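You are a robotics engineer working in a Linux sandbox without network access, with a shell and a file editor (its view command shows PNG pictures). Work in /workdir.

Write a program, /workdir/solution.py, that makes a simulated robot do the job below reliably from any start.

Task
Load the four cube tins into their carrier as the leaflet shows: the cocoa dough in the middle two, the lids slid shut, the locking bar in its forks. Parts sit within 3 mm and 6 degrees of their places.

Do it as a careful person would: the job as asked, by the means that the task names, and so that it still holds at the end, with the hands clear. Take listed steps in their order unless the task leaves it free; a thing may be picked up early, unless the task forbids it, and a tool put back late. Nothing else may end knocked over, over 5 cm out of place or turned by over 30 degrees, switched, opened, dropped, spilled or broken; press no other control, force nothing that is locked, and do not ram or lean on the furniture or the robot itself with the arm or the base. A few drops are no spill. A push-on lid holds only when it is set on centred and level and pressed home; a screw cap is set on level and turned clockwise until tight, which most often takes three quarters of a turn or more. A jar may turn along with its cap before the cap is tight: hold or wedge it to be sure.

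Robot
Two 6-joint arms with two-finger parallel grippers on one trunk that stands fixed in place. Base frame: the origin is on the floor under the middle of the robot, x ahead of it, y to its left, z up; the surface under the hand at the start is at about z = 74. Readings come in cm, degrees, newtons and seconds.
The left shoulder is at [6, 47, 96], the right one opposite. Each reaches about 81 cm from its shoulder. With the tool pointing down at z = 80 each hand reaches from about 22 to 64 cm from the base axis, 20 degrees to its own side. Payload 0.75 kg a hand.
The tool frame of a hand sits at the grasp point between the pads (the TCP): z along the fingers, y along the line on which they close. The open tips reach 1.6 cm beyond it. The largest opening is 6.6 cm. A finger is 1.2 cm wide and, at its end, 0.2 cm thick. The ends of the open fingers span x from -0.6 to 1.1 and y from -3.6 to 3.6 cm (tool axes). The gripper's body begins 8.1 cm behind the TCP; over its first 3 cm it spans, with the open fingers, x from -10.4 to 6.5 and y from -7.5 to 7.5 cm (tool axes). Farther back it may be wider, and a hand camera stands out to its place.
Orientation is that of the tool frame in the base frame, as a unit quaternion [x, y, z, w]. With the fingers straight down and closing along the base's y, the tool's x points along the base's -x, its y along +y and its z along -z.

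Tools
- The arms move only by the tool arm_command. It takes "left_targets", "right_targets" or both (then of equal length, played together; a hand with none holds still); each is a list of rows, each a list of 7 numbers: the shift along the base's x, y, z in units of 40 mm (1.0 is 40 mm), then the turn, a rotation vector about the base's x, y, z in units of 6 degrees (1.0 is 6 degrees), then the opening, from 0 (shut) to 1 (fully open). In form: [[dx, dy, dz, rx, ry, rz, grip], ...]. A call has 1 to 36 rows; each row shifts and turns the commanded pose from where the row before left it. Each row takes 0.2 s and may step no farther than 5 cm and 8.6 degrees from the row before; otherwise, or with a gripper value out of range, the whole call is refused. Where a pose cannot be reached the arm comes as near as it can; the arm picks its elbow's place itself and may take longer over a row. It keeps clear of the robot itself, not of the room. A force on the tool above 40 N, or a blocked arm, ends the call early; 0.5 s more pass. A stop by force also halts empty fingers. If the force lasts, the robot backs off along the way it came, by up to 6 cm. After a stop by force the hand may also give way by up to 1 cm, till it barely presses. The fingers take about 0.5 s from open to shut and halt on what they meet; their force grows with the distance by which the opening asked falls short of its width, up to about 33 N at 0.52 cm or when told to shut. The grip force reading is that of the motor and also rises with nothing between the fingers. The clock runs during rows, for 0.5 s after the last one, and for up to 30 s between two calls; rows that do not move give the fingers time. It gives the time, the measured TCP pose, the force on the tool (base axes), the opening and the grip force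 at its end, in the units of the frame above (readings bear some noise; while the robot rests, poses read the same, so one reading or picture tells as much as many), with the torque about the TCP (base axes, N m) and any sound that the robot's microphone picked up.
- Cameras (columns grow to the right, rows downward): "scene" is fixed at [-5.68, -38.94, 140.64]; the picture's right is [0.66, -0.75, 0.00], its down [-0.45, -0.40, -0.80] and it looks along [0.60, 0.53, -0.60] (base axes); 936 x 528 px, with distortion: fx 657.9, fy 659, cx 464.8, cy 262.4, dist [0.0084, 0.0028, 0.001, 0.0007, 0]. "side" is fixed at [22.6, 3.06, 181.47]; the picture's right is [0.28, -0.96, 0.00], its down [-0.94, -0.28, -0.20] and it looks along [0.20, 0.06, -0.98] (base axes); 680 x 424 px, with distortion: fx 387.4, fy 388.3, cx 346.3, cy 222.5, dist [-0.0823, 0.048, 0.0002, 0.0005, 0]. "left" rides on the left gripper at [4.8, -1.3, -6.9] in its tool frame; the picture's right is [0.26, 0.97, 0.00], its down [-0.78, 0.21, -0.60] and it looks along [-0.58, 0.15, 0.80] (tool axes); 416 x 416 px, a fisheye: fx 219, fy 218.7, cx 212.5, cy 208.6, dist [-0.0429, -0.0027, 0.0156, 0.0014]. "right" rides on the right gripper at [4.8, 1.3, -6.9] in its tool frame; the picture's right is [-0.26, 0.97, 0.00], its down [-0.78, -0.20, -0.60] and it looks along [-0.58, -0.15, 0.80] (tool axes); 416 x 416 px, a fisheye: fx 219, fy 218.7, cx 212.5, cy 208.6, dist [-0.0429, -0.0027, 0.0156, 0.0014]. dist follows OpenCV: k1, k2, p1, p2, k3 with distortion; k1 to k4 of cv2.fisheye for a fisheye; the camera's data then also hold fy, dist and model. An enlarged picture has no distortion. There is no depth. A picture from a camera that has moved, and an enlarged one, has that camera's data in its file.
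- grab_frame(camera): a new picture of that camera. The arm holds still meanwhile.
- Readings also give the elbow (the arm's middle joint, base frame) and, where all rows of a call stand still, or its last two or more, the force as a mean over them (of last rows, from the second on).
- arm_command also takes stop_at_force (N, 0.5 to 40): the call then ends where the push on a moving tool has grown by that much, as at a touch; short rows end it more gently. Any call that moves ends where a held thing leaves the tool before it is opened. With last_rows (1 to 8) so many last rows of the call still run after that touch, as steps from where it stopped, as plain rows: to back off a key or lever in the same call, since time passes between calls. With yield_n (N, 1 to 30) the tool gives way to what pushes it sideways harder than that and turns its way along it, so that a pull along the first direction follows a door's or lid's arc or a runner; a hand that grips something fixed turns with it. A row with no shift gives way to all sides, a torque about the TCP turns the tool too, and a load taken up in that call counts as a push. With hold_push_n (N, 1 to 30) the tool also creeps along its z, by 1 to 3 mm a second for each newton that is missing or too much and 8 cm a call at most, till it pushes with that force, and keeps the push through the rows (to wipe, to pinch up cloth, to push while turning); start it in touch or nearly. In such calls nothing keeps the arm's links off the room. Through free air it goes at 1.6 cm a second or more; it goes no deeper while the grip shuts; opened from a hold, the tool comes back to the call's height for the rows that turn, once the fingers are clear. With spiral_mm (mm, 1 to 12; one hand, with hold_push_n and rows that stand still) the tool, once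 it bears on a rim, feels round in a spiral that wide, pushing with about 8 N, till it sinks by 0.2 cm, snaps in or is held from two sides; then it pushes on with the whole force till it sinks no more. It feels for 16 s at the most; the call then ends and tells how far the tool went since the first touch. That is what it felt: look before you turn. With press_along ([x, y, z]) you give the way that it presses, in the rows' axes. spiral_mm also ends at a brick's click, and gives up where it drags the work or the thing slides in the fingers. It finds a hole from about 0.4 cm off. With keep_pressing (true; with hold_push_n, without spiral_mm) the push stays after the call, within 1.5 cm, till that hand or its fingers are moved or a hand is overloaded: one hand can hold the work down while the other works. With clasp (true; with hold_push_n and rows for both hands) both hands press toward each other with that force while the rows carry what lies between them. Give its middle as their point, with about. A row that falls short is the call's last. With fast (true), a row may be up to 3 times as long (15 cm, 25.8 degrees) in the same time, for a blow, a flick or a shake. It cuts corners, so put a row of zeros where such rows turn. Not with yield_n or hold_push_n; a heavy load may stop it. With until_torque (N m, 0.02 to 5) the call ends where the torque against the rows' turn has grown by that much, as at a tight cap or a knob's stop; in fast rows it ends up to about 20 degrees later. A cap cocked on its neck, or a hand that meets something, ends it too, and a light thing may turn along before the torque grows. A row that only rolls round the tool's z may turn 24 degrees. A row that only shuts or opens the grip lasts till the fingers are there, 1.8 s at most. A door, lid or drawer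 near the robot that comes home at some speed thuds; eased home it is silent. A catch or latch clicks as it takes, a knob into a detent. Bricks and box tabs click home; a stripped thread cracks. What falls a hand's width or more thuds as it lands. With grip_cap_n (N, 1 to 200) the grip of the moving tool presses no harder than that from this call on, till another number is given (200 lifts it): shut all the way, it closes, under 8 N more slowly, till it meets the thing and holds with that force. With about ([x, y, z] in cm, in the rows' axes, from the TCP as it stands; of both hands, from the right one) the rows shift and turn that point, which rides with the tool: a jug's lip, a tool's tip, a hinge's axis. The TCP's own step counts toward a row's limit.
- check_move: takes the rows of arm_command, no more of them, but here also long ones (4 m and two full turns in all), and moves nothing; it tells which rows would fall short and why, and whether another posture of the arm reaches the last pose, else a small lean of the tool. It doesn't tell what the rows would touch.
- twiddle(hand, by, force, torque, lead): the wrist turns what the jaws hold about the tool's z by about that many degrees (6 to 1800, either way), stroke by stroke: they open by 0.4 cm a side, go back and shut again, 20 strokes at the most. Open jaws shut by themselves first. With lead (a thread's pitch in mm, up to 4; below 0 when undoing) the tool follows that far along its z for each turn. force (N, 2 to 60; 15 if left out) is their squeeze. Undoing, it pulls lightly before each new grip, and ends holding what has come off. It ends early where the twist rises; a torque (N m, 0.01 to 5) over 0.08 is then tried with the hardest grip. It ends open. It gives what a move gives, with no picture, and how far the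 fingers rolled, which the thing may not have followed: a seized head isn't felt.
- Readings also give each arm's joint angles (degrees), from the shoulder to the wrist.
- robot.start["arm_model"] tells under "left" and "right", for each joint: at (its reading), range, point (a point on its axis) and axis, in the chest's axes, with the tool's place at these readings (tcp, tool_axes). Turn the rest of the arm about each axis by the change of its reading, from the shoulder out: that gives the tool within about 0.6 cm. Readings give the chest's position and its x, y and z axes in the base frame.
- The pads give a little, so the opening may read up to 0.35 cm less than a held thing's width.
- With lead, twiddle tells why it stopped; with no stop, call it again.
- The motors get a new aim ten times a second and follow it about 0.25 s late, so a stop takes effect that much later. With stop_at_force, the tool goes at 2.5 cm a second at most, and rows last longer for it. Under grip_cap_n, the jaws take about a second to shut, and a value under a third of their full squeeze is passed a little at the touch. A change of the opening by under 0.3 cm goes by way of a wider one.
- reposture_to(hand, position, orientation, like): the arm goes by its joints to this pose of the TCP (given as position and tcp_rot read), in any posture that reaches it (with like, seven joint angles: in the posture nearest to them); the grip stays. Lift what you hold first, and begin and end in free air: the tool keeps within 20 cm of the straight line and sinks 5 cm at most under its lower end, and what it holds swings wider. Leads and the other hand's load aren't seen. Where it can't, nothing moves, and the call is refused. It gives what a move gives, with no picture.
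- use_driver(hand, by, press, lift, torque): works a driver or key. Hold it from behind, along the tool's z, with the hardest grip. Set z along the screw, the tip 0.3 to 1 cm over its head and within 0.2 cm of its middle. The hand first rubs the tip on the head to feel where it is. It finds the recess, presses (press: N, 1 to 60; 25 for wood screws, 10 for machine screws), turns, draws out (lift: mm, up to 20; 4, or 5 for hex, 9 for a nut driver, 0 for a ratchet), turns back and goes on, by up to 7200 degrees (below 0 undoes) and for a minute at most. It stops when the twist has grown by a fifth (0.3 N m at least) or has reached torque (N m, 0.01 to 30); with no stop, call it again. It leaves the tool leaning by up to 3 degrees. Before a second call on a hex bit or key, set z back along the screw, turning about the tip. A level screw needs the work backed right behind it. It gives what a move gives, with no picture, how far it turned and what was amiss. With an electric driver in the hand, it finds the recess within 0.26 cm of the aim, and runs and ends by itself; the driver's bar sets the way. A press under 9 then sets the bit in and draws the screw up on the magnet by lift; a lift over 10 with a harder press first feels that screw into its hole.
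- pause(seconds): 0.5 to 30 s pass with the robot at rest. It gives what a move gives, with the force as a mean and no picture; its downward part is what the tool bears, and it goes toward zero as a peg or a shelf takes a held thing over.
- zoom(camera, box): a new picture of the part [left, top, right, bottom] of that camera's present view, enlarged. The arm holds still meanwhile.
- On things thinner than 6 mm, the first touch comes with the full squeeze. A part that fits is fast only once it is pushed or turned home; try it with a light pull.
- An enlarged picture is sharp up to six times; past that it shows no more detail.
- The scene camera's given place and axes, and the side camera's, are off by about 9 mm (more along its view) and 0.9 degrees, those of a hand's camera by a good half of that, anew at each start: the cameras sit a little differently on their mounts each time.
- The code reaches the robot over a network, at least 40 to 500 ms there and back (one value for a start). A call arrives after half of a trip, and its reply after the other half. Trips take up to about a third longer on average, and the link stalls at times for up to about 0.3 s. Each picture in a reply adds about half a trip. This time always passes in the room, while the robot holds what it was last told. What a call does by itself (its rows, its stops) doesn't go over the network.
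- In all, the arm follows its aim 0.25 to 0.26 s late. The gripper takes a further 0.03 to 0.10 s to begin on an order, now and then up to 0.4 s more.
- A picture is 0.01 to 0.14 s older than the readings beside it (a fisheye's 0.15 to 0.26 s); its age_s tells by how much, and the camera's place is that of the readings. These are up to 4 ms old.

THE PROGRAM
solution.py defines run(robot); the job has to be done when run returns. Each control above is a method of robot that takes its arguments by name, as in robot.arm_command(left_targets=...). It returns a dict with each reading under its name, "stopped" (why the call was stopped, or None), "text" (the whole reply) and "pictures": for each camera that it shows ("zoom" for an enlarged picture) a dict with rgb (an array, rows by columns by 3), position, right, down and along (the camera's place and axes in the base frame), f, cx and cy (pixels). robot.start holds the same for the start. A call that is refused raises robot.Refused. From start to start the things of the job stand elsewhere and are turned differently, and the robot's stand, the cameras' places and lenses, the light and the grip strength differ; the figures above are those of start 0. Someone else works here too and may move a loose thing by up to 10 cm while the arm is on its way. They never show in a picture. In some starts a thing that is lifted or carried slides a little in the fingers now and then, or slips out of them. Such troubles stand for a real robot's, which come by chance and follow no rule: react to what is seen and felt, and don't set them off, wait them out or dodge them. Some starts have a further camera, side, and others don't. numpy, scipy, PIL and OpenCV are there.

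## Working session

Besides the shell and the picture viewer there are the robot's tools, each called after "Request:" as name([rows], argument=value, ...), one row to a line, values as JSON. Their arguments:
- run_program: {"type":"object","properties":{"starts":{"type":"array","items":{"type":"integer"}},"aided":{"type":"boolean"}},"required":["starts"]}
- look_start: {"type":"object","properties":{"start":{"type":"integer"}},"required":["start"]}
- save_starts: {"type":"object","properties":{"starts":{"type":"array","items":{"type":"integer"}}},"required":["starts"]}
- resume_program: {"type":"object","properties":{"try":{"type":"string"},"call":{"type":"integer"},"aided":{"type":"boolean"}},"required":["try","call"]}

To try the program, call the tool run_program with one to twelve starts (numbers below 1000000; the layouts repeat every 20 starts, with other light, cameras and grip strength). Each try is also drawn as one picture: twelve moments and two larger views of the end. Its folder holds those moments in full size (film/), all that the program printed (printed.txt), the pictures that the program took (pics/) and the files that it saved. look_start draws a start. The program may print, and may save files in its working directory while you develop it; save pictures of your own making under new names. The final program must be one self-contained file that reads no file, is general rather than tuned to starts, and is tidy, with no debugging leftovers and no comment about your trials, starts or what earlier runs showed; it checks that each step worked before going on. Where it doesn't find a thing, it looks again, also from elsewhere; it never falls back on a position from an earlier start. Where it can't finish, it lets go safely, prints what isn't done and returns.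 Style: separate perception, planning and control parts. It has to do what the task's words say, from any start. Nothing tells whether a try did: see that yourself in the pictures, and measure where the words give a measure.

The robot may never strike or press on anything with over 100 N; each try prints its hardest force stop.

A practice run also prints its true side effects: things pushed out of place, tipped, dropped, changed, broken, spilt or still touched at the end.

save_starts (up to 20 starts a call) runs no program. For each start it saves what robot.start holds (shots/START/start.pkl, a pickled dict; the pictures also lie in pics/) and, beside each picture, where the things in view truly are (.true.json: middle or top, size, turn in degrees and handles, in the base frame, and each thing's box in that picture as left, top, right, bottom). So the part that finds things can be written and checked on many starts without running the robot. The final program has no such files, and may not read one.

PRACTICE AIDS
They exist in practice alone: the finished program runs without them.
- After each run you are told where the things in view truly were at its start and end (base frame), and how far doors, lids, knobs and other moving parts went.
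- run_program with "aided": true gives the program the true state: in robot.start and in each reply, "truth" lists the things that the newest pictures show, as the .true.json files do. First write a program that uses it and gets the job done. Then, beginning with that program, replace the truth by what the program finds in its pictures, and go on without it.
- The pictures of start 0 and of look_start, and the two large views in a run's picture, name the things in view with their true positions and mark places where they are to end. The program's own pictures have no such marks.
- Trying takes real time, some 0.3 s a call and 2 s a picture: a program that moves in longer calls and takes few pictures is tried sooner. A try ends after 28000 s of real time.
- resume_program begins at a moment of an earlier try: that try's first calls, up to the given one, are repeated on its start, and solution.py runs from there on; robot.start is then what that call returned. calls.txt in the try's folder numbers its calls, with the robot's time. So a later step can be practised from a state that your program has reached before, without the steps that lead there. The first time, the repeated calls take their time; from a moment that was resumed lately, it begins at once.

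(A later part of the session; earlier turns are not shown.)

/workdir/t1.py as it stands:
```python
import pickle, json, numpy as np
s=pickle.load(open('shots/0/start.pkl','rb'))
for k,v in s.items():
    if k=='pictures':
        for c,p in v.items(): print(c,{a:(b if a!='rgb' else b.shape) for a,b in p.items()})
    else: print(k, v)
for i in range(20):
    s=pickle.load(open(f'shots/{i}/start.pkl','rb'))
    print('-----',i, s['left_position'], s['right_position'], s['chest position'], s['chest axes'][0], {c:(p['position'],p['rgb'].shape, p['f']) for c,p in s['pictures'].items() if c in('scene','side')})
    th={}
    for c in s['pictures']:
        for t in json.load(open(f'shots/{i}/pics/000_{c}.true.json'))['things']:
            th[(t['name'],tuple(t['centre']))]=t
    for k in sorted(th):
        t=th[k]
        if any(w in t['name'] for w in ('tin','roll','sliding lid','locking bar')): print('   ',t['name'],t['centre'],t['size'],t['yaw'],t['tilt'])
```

View /workdir/runs/002_start0/leaf.png

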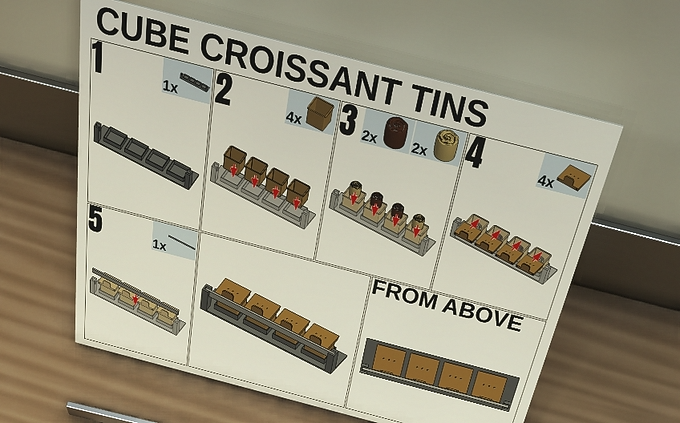

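View /workdir/runs/002_start0/car2.png

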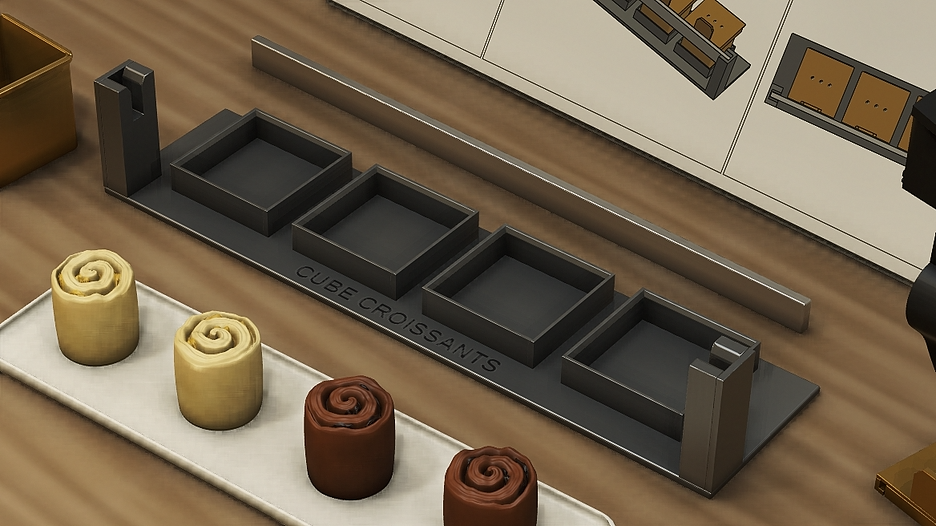

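View /workdir/runs/002_start0/lids.png

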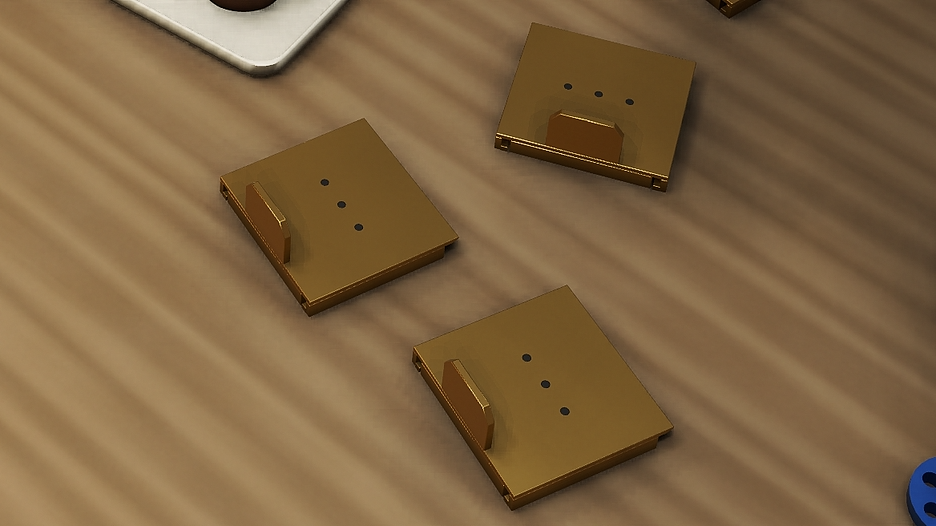

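View /workdir/runs/002_start0/tins.png

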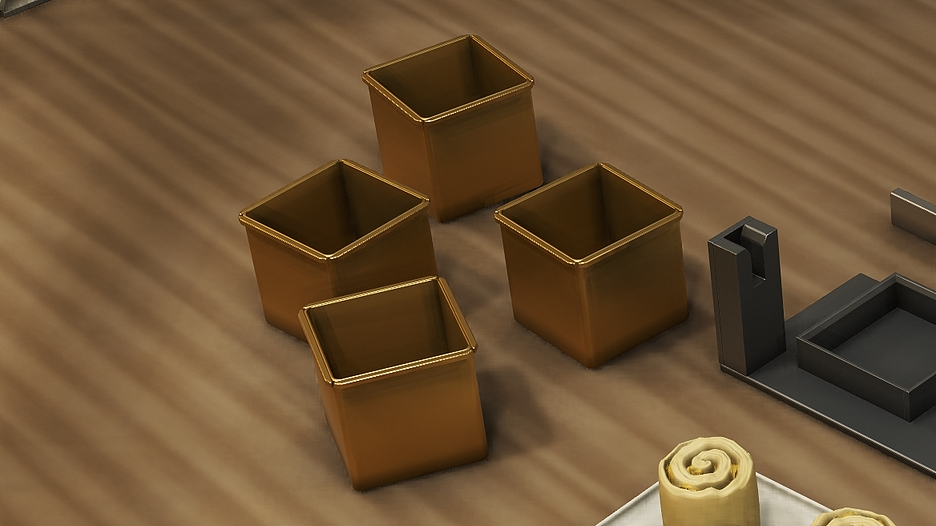

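View /workdir/runs/002_start0/leaf7.png

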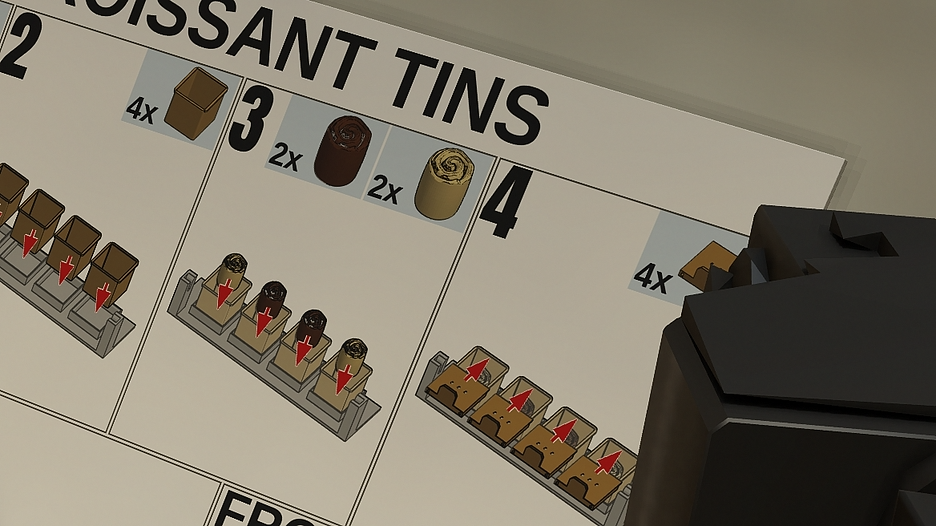

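View /workdir/runs/002_start0/leaf5.png

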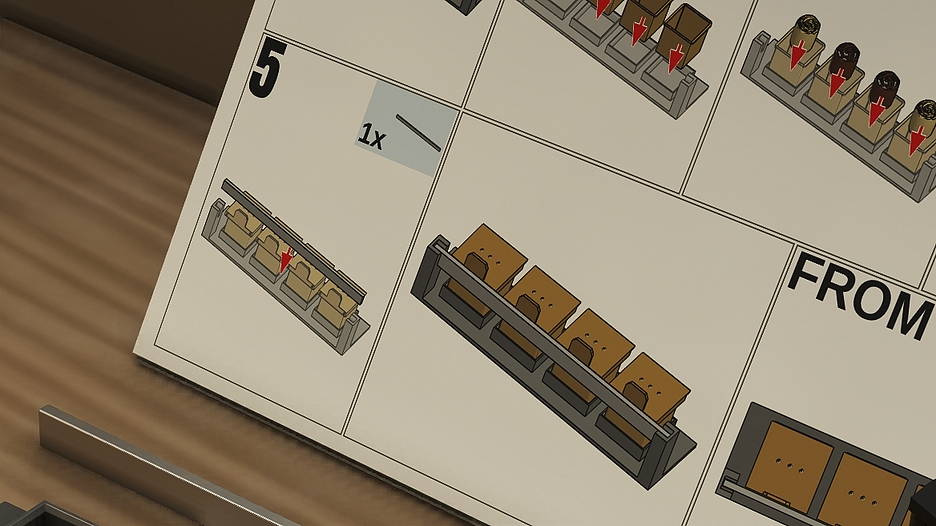

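View /workdir/runs/002_start0/car.png

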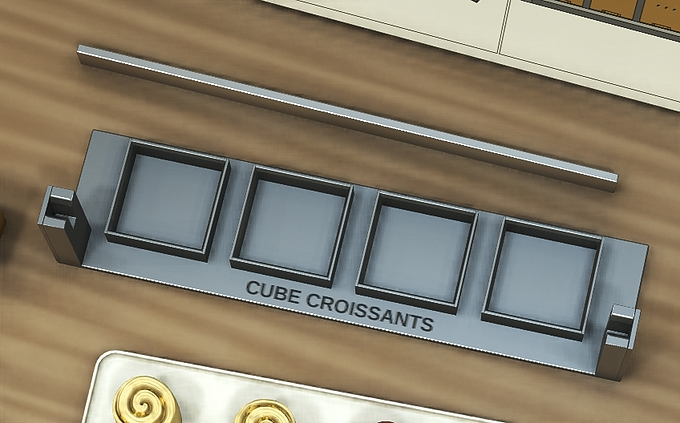

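View /workdir/runs/002_start0/film.png

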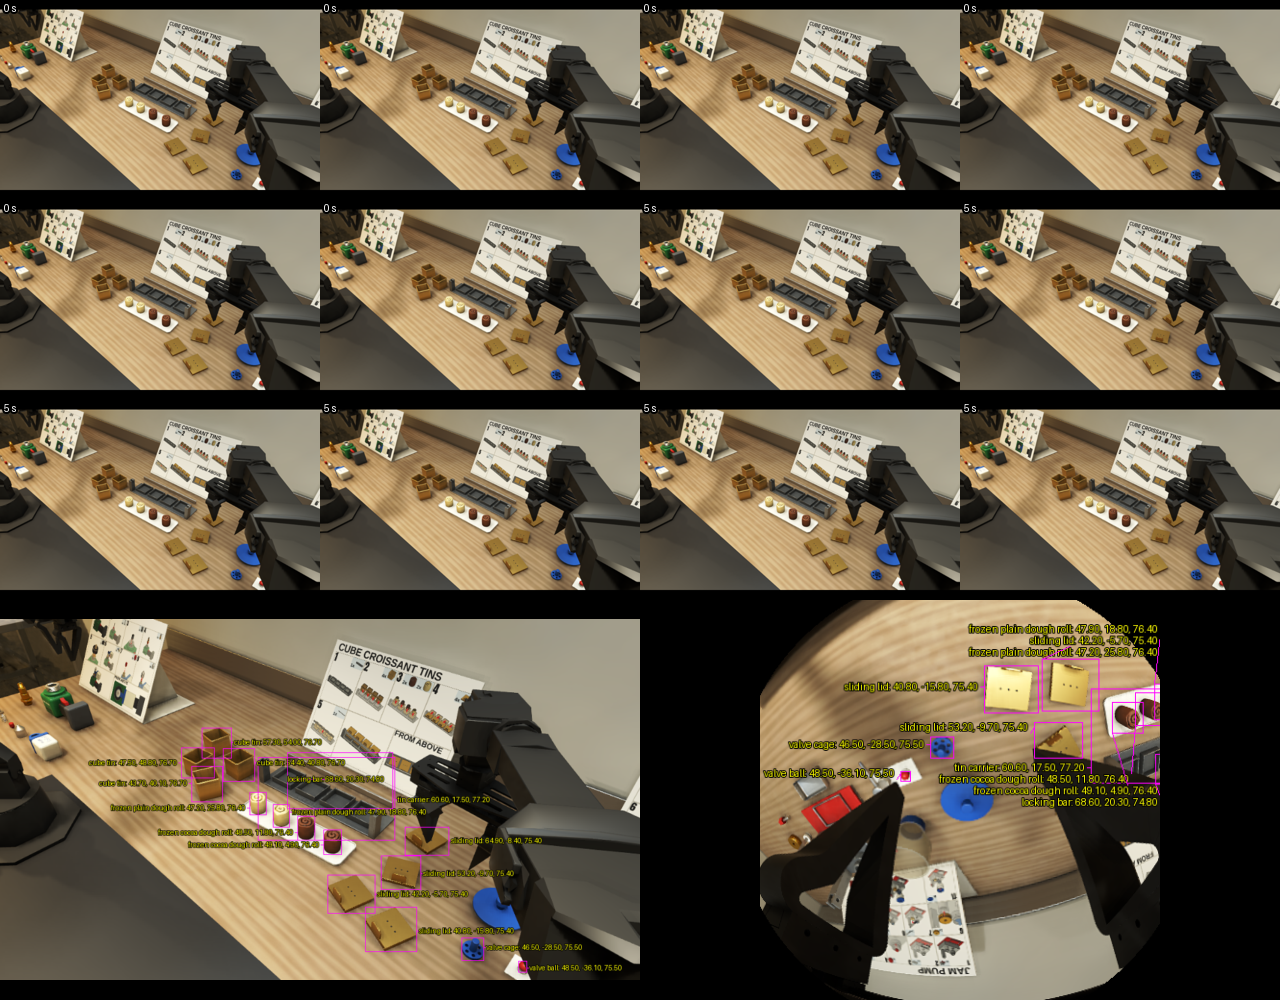

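```bash
cd /workdir; cat > t2.py <<'E'
import pickle, json, numpy as np
from PIL import Image
ims=[];ims2=[]
for i in range(20):
    s=pickle.load(open(f'shots/{i}/start.pkl','rb'))
    th={}
    for c in s['pictures']:
        for t in json.load(open(f'shots/{i}/pics/000_{c}.true.json'))['things']:
            th[(t['name'],tuple(t['centre']))]=t
    def L(n): return ' '.join(f"({t['centre'][0]:.0f},{t['centre'][1]:.0f},{t['yaw']:.0f})" for k,t in sorted(th.items()) if t['name']==n)
    print(i,'car',L('tin carrier'),'bar',L('locking bar'),'tins',L('cube tin'),'lids',L('sliding lid'),'coc',L('frozen cocoa dough roll'),'pl',L('frozen plain dough roll'), list(s['pictures']), s['pictures']['scene']['position'], s['pictures']['left']['f'],s['pictures']['left']['rgb'].shape)
    ims.append(np.array(Image.fromarray(s['pictures']['scene']['rgb']).resize((468,264))))
Image.fromarray(np.vstack([np.hstack(ims[k*4:k*4+4]) for k in range(5)])).save('pics/all_scene.png')
E
python3 t2.py
```

```text
0 car (61,18,-86) bar (69,20,-88) tins (44,40,-114) (48,49,-84) (54,41,-92) (57,54,-98) lids (41,-16,-113) (42,-6,-110) (53,-10,-67) (65,-8,-103) coc (48,12,-15) (49,5,55) pl (47,26,-85) (48,19,125) ['scene', 'right', 'left', 'side'] [ -5.68 -38.94 140.64] 219.0 (416, 416, 3)
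1 car (59,17,-93) bar (69,15,-85) tins (34,43,-86) (40,35,-90) (48,44,-99) (59,39,-90) lids (33,-7,-86) (43,-5,-99) (54,-6,-81) (66,-16,-86) coc (43,4,50) (43,12,-20) pl (43,18,120) (43,26,-90) ['scene', 'right', 'left', 'side'] [ 20.61  78.83 151.38] 219.0 (416, 416, 3)
2 car (58,17,-98) bar (71,23,-95) tins (40,50,-54) (43,40,-119) (56,44,-88) (65,45,-110) lids (39,-17,-88) (42,-1,-93) (54,-7,-98) (66,-15,-112) coc (42,8,43) (43,15,-27) pl (44,22,113) (45,29,-97) ['scene', 'right', 'left', 'side'] [ 25.44 -54.47 145.48] 219.0 (416, 416, 3)
3 car (60,18,-92) bar (68,20,-87) tins (42,39,-87) (43,52,-97) (62,54,-90) (65,44,-75) lids (42,-16,-57) (46,-6,-94) (56,-17,-112) (60,-6,-120) coc (44,9,49) (44,16,-21) pl (44,23,119) (44,30,-91) ['scene', 'right', 'left', 'side'] [ 34.04  92.43 137.17] 219.0 (416, 416, 3)
4 car (63,17,-89) bar (70,24,-88) tins (40,51,-123) (42,39,-106) (51,39,-88) (65,48,-54) lids (46,-5,-119) (46,-16,-68) (58,-6,-94) (63,-17,-113) coc (42,8,30) (44,15,-40) pl (47,21,100) (49,28,-110) ['scene', 'right', 'left', 'side'] [ 27.42  88.02 143.45] 219.0 (416, 416, 3)
5 car (59,16,-88) bar (68,12,-90) tins (41,41,-85) (42,51,-101) (57,41,-74) (60,52,-115) lids (43,-14,-69) (45,-2,-110) (55,-17,-59) (56,-6,-91) coc (44,10,45) (45,17,-25) pl (45,24,115) (46,31,-95) ['scene', 'right', 'left', 'side'] [ 25.34  75.08 155.6 ] 219.0 (416, 416, 3)
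6 car (61,17,-93) bar (70,14,-87) tins (35,31,-89) (48,42,-93) (61,39,-92) (64,54,-76) lids (40,-16,-101) (41,-6,-95) (53,-7,-94) (66,-17,-105) coc (44,4,44) (45,12,-26) pl (46,18,114) (46,25,-96) ['scene', 'right', 'left', 'side'] [ 17.91  86.46 151.34] 219.0 (416, 416, 3)
7 car (62,18,-89) bar (70,17,-90) tins (39,41,-61) (48,39,-101) (60,40,-90) (60,50,-116) lids (47,-21,-95) (48,-7,-102) (50,4,-106) (64,-13,-103) coc (40,9,48) (40,16,-22) pl (40,23,118) (40,30,-92) ['scene', 'right', 'left', 'side'] [  4.14 109.24 161.11] 219.0 (416, 416, 3)
8 car (62,16,-89) bar (69,13,-89) tins (40,51,-118) (44,40,-82) (56,50,-108) (59,41,-73) lids (38,-15,-66) (42,-5,-98) (57,-10,-89) (66,-10,-75) coc (40,6,35) (41,13,-35) pl (43,20,105) (45,27,-105) ['scene', 'right', 'left', 'side'] [ 28.    87.36 147.83] 219.0 (416, 416, 3)
9 car (57,18,-97) bar (67,19,-93) tins (46,39,-91) (48,54,-84) (60,54,-122) (61,40,-104) lids (37,-2,-92) (38,-15,-91) (55,-5,-87) (65,-16,-75) coc (40,9,40) (41,16,-30) pl (42,23,110) (44,30,-100) ['scene', 'right', 'left', 'side'] [ 19.76  89.56 147.1 ] 219.0 (416, 416, 3)
10 car (60,17,-83) bar (70,15,-90) tins (40,38,-88) (48,39,-85) (63,41,-103) (70,50,-100) lids (47,-17,-117) (48,-6,-89) (57,-6,-91) (58,-15,-74) coc (38,7,36) (40,14,-34) pl (42,21,106) (43,28,-104) ['scene', 'right', 'left', 'side'] [ 26.98  87.58 138.55] 219.0 (416, 416, 3)
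11 car (57,17,-88) bar (67,13,-92) tins (40,36,-83) (48,49,-95) (51,40,-93) (69,46,-112) lids (41,-16,-104) (42,-6,-97) (60,-6,-87) (68,-15,-80) coc (44,12,-10) (45,5,60) pl (41,26,-80) (42,19,130) ['scene', 'right', 'left', 'side'] [ 29.51  93.31 137.12] 219.0 (416, 416, 3)
12 car (60,17,-91) bar (70,23,-89) tins (44,40,-82) (46,53,-126) (52,41,-97) (56,54,-72) lids (38,-2,-98) (46,-12,-116) (58,-17,-62) (61,-6,-78) coc (40,10,35) (42,16,-35) pl (43,23,105) (45,30,-105) ['scene', 'right', 'left', 'side'] [-11.07 -35.31 140.35] 219.0 (416, 416, 3)
13 car (62,17,-88) bar (70,18,-87) tins (45,38,-63) (46,48,-74) (57,51,-114) (64,40,-79) lids (40,-6,-103) (40,-15,-92) (51,-6,-84) (67,-10,-67) coc (42,5,43) (42,12,-27) pl (43,19,113) (44,26,-97) ['scene', 'right', 'left', 'side'] [ 20.59  91.27 137.44] 219.0 (416, 416, 3)
14 car (63,17,-87) bar (70,22,-90) tins (41,40,-73) (48,54,-79) (58,40,-84) (60,52,-84) lids (38,-9,-118) (48,-2,-96) (50,-11,-91) (59,-6,-81) coc (41,16,-4) (43,9,66) pl (37,29,-74) (39,22,136) ['scene', 'right', 'left', 'side'] [2.0000e-02 9.5930e+01 1.8001e+02] 219.0 (416, 416, 3)
15 car (56,17,-85) bar (67,13,-84) tins (43,36,-80) (48,52,-124) (59,53,-64) (66,44,-70) lids (40,-17,-121) (43,-7,-96) (55,-16,-95) (56,-7,-88) coc (38,4,38) (39,11,-32) pl (41,18,108) (42,25,-102) ['scene', 'right', 'left', 'side'] [ 61.93 -46.07 153.18] 219.0 (416, 416, 3)
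16 car (57,17,-90) bar (64,10,-88) tins (44,50,-114) (47,38,-83) (55,53,-82) (66,45,-93) lids (35,-12,-103) (45,-7,-89) (56,-7,-100) (66,-15,-82) coc (43,11,-1) (45,4,69) pl (38,24,-71) (41,18,139) ['scene', 'right', 'left', 'side'] [  6.15  89.8  140.96] 219.0 (416, 416, 3)
17 car (61,17,-91) bar (71,26,-89) tins (40,38,-97) (44,52,-68) (62,49,-84) (65,40,-90) lids (43,-6,-81) (46,-18,-105) (63,-6,-90) (67,-18,-92) coc (39,5,34) (41,12,-36) pl (43,18,104) (45,25,-106) ['scene', 'right', 'left', 'side'] [ -5.1  -29.02 157.63] 219.0 (416, 416, 3)
18 car (56,17,-95) bar (67,12,-88) tins (40,51,-122) (41,38,-68) (55,44,-105) (65,44,-113) lids (41,-6,-90) (47,-18,-85) (54,-7,-84) (59,-17,-97) coc (40,4,48) (40,11,-22) pl (40,18,118) (40,25,-92) ['scene', 'right', 'left', 'side'] [ -4.91  76.22 134.77] 219.0 (416, 416, 3)
19 car (61,17,-91) bar (70,14,-94) tins (35,39,-71) (45,38,-78) (57,52,-81) (58,39,-87) lids (43,-4,-104) (46,-17,-100) (58,-6,-92) (62,-17,-97) coc (49,14,-9) (50,7,61) pl (46,28,-79) (47,21,131) ['scene', 'right', 'left', 'side'] [ 12.98  87.82 136.69] 219.0 (416, 416, 3)
```

View /workdir/pics/all_scene.png

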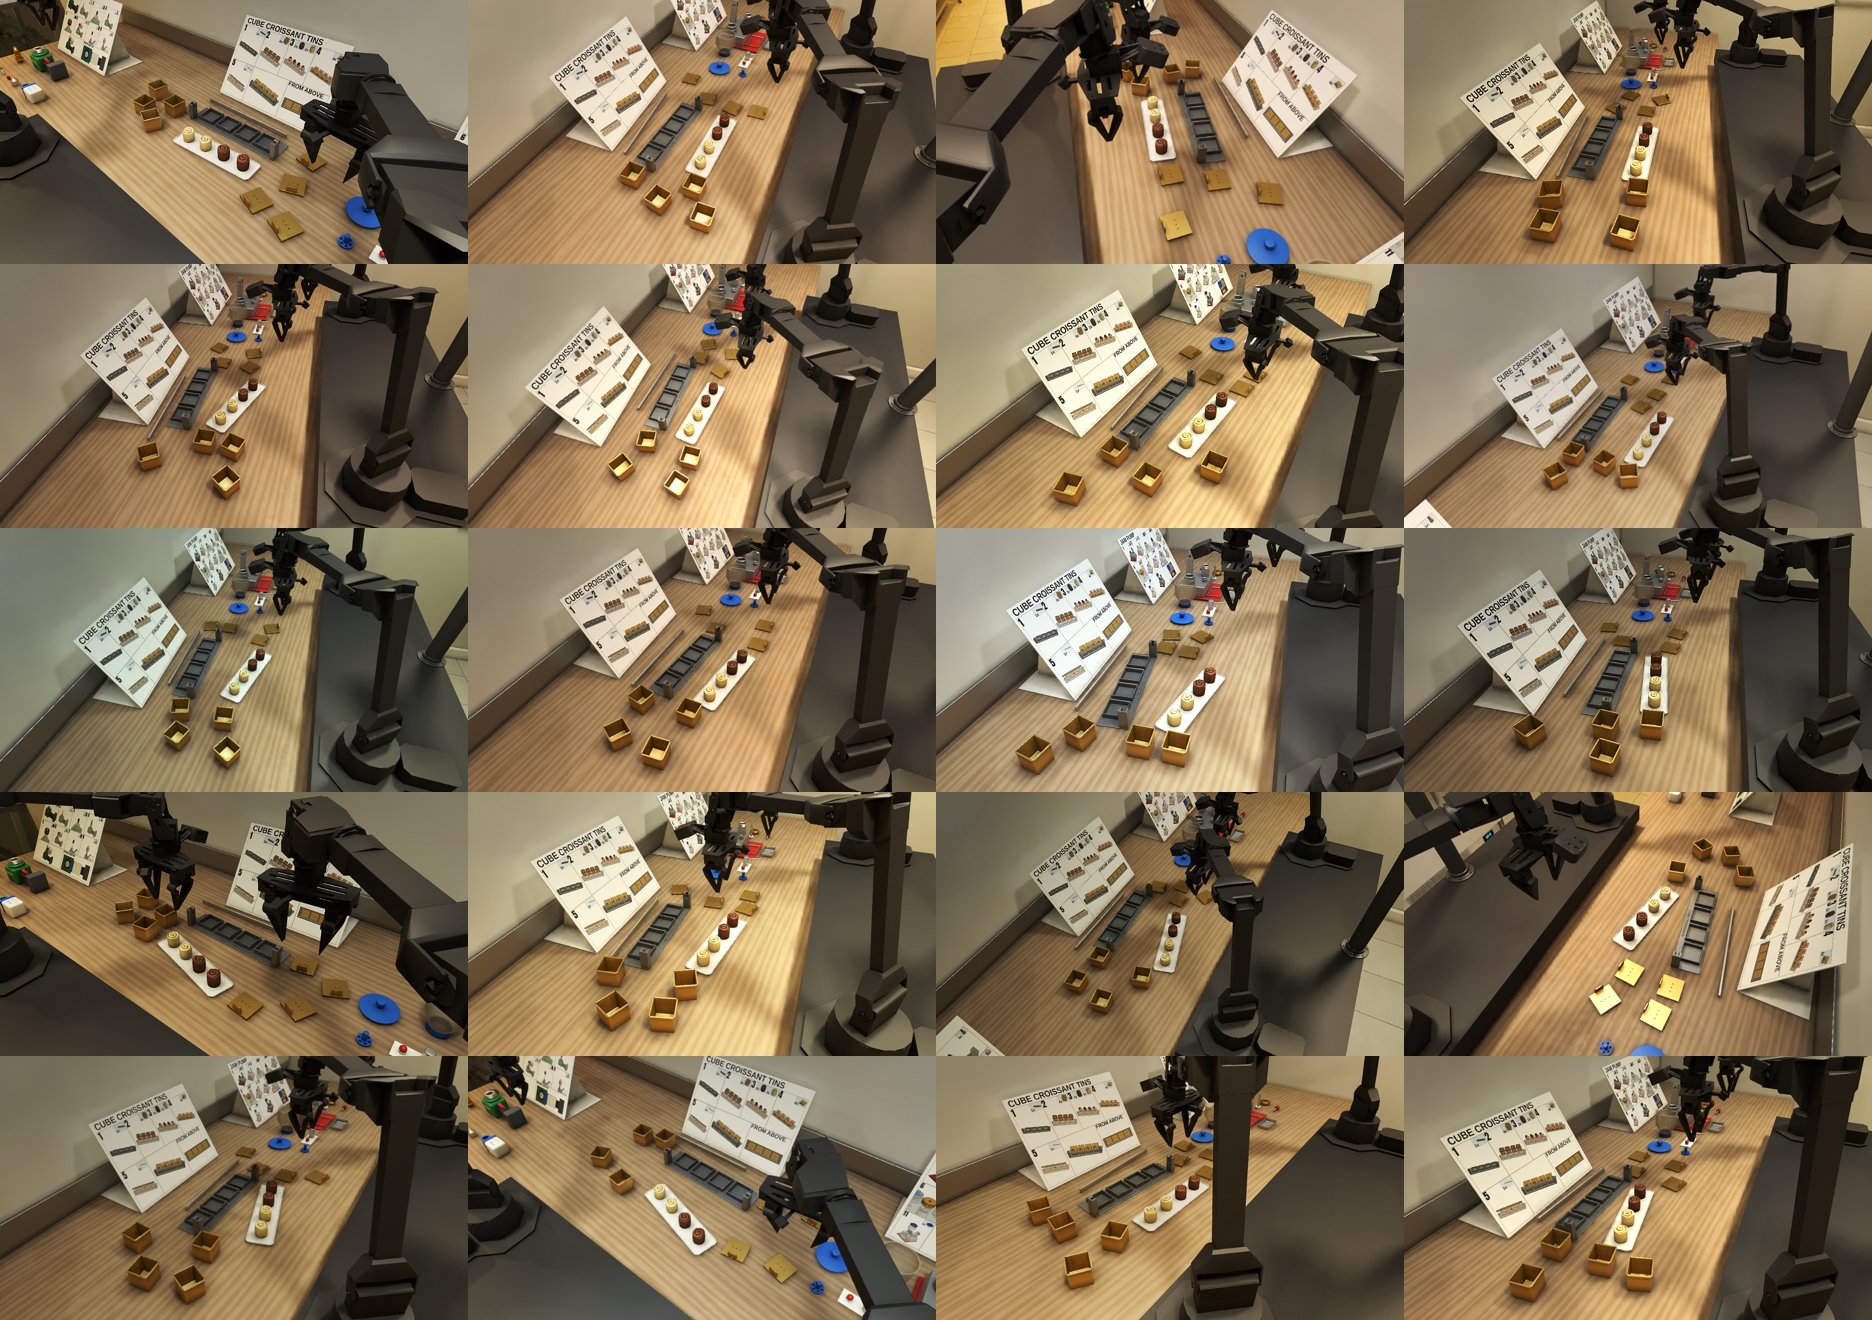

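```bash
cd /workdir; cat > solution.py <<'E'
import numpy as np, time, os, pickle
from PIL import Image
from scipy.spatial.transform import Rotation as Rot
def orient(psi,th,flip=False):
    R0=np.array([[-1,0,0],[0,1,0],[0,0,-1.]])
    R=Rot.from_euler('z',psi,degrees=True).as_matrix()@Rot.from_euler('y',-th,degrees=True).as_matrix()@R0
    if flip: R=R@np.diag([-1,-1,1.])
    return R
def run(robot):
    print(os.getcwd(), os.listdir('.'), os.path.exists('/workdir/t1.py'), os.cpu_count())
    st={h:[np.array(robot.start[h+'_position']),Rot.from_quat(robot.start[h+'_tcp_rot']).as_matrix(),1.0] for h in('left','right')}
    def go(h,p,R,g=None,show=False,**kw):
        p0,R0,g0=st[h]; g=g0 if g is None else g
        d=np.array(p)-p0; w=Rot.from_matrix(R@R0.T).as_rotvec(degrees=True)
        n=int(max(1,np.ceil(np.linalg.norm(d)/3),np.ceil(np.linalg.norm(w)/7)))
        rows=[list(d/n/4)+list(w/n/6)+[g]]*n
        t=time.time()
        r=robot.arm_command(**{h+'_targets':rows},**kw)
        st[h]=[np.array(p,float),R,g]
        e=np.array(r[h+'_position'])-p; er=Rot.from_matrix(Rot.from_quat(r[h+'_tcp_rot']).as_matrix()@R.T).as_rotvec(degrees=True)
        print(h,np.round(p,2),'err',e.round(2),er.round(2),r[h+'_force'],r[h+'_joint angles'],r['stopped'],list(r['pictures']),r['time_s'],round(time.time()-t,2))
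        if show: print(r['text'])
        return r
    def z(cam,box,name):
        t=time.time()
        r=robot.zoom(camera=cam,box=box)
        p=r['pictures']['zoom']
        print(name,{a:(b if a!='rgb' else b.shape) for a,b in p.items()}, r['text'],round(time.time()-t,2))
        Image.fromarray(p['rgb']).save(name+'.png')
    def grab(cam,name):
        t=time.time()
        r=robot.grab_frame(camera=cam); print(r['text'],round(time.time()-t,2)); Image.fromarray(r['pictures'][cam]['rgb']).save(name+'.png')
    go('left',[45,42,90],orient(0,0),show=True)
    go('left',[43.7,40.1,86],orient(-24,0))
    grab('left','a0')
    z('left',[100,100,316,316],'a1')
    z('left',[0,0,416,416],'a2')
    z('left',[260,150,340,230],'a3')
    R=orient(0,40)
    go('left',[54,17,88],R)
    grab('left','b0')
    for k in range(3): go('left',[54,17,88],R)
    for k in range(1,8): go('left',[54,17+.1*k,88],R)
    for k in range(6,-3,-1): go('left',[54,17+.1*k,88],R)
    for k in range(1,8): go('left',[54,16.8,88+.1*k],R)
    for k in range(6,-8,-1): go('left',[54,16.8,88+.1*k],R)
    for k in range(1,8): go('left',[54+.1*k,16.8,87.3],R)
    r=robot.check_move(left_targets=[[5,-3,0,0,0,0,1]]); print(r)
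    go('left',[54,17,84],R,0.0,show=True)
    grab('left','b1')
    grab('scene','b2')
E
```

```text
(no output)
```

Request:
run_program(starts=[0])

```text
start 0: the program ran to its end; ended at 48 s after 59 calls; force stops 0; side effects: none; picture: runs/003_start0/film.png
truly, at the start (base frame, cm): tin carrier middle [60.6, 17.5, 77.2], turned -86.0 degrees; cube tin middle [43.7, 40.1, 76.7], turned -114.0 degrees; frozen plain dough roll middle [47.2, 25.8, 76.4], turned -85.0 degrees; sliding lid middle [42.2, -5.7, 75.4], turned -110.0 degrees; cube tin middle [47.5, 48.8, 76.7], turned -84.0 degrees; frozen cocoa dough roll middle [48.5, 11.8, 76.4], turned -15.0 degrees; sliding lid middle [40.8, -15.8, 75.4], turned -113.0 degrees; cube tin middle [54.4, 40.8, 76.7], turned -92.0 degrees; frozen cocoa dough roll middle [49.1, 4.9, 76.4], turned 55.0 degrees; sliding lid middle [64.9, -8.4, 75.4], turned -103.0 degrees; cube tin middle [57.3, 54.0, 76.7], turned -98.0 degrees; frozen plain dough roll middle [47.9, 18.8, 76.4], turned 125.0 degrees; sliding lid middle [53.2, -9.7, 75.4], turned -67.0 degrees; locking bar middle [68.6, 20.3, 74.8], turned -88.0 degrees; valve cage middle [46.5, -28.5, 75.5], turned -90.0 degrees; valve ball middle [48.5, -36.1, 75.5], turned -90.0 degrees
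truly, at the end (base frame, cm): tin carrier middle [60.6, 17.5, 77.2], turned -86.0 degrees; cube tin middle [43.7, 40.1, 76.7], turned -114.0 degrees; frozen plain dough roll middle [47.2, 25.8, 76.4], turned -85.0 degrees; sliding lid middle [42.2, -5.7, 75.4], turned -110.0 degrees; cube tin middle [47.5, 48.8, 76.7], turned -84.0 degrees; frozen cocoa dough roll middle [48.5, 11.8, 76.4], turned -15.0 degrees; sliding lid middle [40.8, -15.8, 75.4], turned -113.0 degrees; cube tin middle [54.4, 40.8, 76.7], turned -92.0 degrees; frozen cocoa dough roll middle [49.1, 4.9, 76.4], turned 55.0 degrees; sliding lid middle [64.9, -8.4, 75.4], turned -103.0 degrees; cube tin middle [57.3, 54.0, 76.7], turned -98.0 degrees; frozen plain dough roll middle [47.9, 18.8, 76.4], turned 125.0 degrees; sliding lid middle [53.2, -9.7, 75.4], turned -67.0 degrees; locking bar middle [68.6, 20.3, 74.8], turned -88.0 degrees; dough tray middle [48.2, 15.3, 74.4], turned -85.0 degrees; valve cage middle [46.5, -28.5, 75.5], turned -90.0 degrees
1] [-1.5, 0.4, 3.6] [40.9, 31.5, 0.0, 90.0, -47.3, 36.4, 74.7] None [] 40.2 0.33
left [54.  16.8 87.3] err [-0.06  0.23  0.08] [ 0.89 -0.24  0.57] [-0.8, 0.2, 3.0] [40.9, 31.7, 0.0, 90.0, -47.5, 36.3, 74.9] None [] 41.0 0.35
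left [54.1 16.8 87.3] err [-0.17  0.24  0.07] [ 0.89 -0.24  0.57] [-1.2, 0.7, 3.6] [40.9, 31.7, 0.0, 90.0, -47.5, 36.3, 74.9] None [] 41.9 0.31
left [54.2 16.8 87.3] err [-0.25  0.26 -0.1 ] [ 1.   -0.13  0.61] [-5.3, 4.5, 1.9] [40.9, 31.9, 0.0, 90.0, -47.5, 36.3, 74.9] None [] 42.7 0.32
left [54.3 16.8 87.3] err [-0.38  0.27 -0.24] [1.25 0.01 0.58] [-8.3, 5.8, 2.6] [40.9, 32.0, 0.0, 90.0, -47.5, 36.3, 74.8] None [] 43.5 0.32
left [54.4 16.8 87.3] err [-0.43  0.25 -0.32] [1.18 0.12 0.43] [-9.4, 7.5, 2.0] [40.9, 32.2, 0.0, 89.8, -47.4, 36.3, 74.7] None [] 44.3 0.32
left [54.5 16.8 87.3] err [-0.42  0.28 -0.31] [1.25 0.12 0.58] [-9.0, 8.0, 2.8] [40.7, 32.3, 0.0, 89.6, -47.3, 36.3, 74.5] None [] 45.1 0.69
left [54.6 16.8 87.3] err [-0.43  0.3  -0.3 ] [1.25 0.12 0.58] [-9.3, 7.0, 1.5] [40.6, 32.4, 0.0, 89.5, -47.1, 36.3, 74.2] None [] 45.9 0.32
left [54.7 16.8 87.3] err [-0.48  0.27 -0.31] [1.25 0.12 0.58] [-9.7, 6.9, 1.6] [40.6, 32.5, 0.0, 89.3, -47.0, 36.3, 74.1] None [] 46.8 0.33
{'stopped': None, 'text': 'left hand would fall short: row 1 (row 1: joint 2 at its end (1 is at the shoulder); short by 9.9 cm and 0.0 degrees; no clear posture reaches the last pose from here)', 'left hand would fall short': 'row 1 (row 1: joint 2 at its end (1 is at the shoulder); short by 9.9 cm and 0.0 degrees; no clear posture reaches the last pose from here)', 'pictures': {}}
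left [54 17 84] err [0.12 0.24 0.25] [ 0.56 -0.39  0.81] [1.4, -2.4, 3.6] [40.5, 35.0, 0.0, 91.2, -52.7, 33.1, 81.3] None [] 47.9 0.42
time_s: 47.9
left_position: [54.12, 17.24, 84.25]
left_tcp_rot: [-0.005, 0.938, 0.007, 0.345]
left_force: [1.4, -2.4, 3.6]
left_torque: [0.11, 0.09, 0.19]
left_width: 0.0
left_finger_force: 23.9
left_joint angles: [40.5, 35.0, 0.0, 91.2, -52.7, 33.1, 81.3]
left_elbow: [22.91, 32.74, 116.96]
right_position: [41.24, -22.96, 98.77]
right_tcp_rot: [-0.002, 1.0, -0.004, -0.008]
right_force: [0.3, 0.0, 0.0]
right_torque: [-0.01, -0.05, 0.03]
right_width: 6.6
right_finger_force: 0.1
right_joint angles: [34.3, 14.8, 0.0, 84.3, 0.1, 82.0, 34.0]
right_elbow: [17.1, -39.53, 123.56]
left joints allow a turn about the tool's z of: [250.0, -90.0]
chest position: [0.0, -0.0, 96.0]
chest axes: [[1.0, 0.0, 0.0], [0.0, 1.0, 0.0], [0.0, 0.0, 1.0]]
taken 0.55
taken 0.94
```

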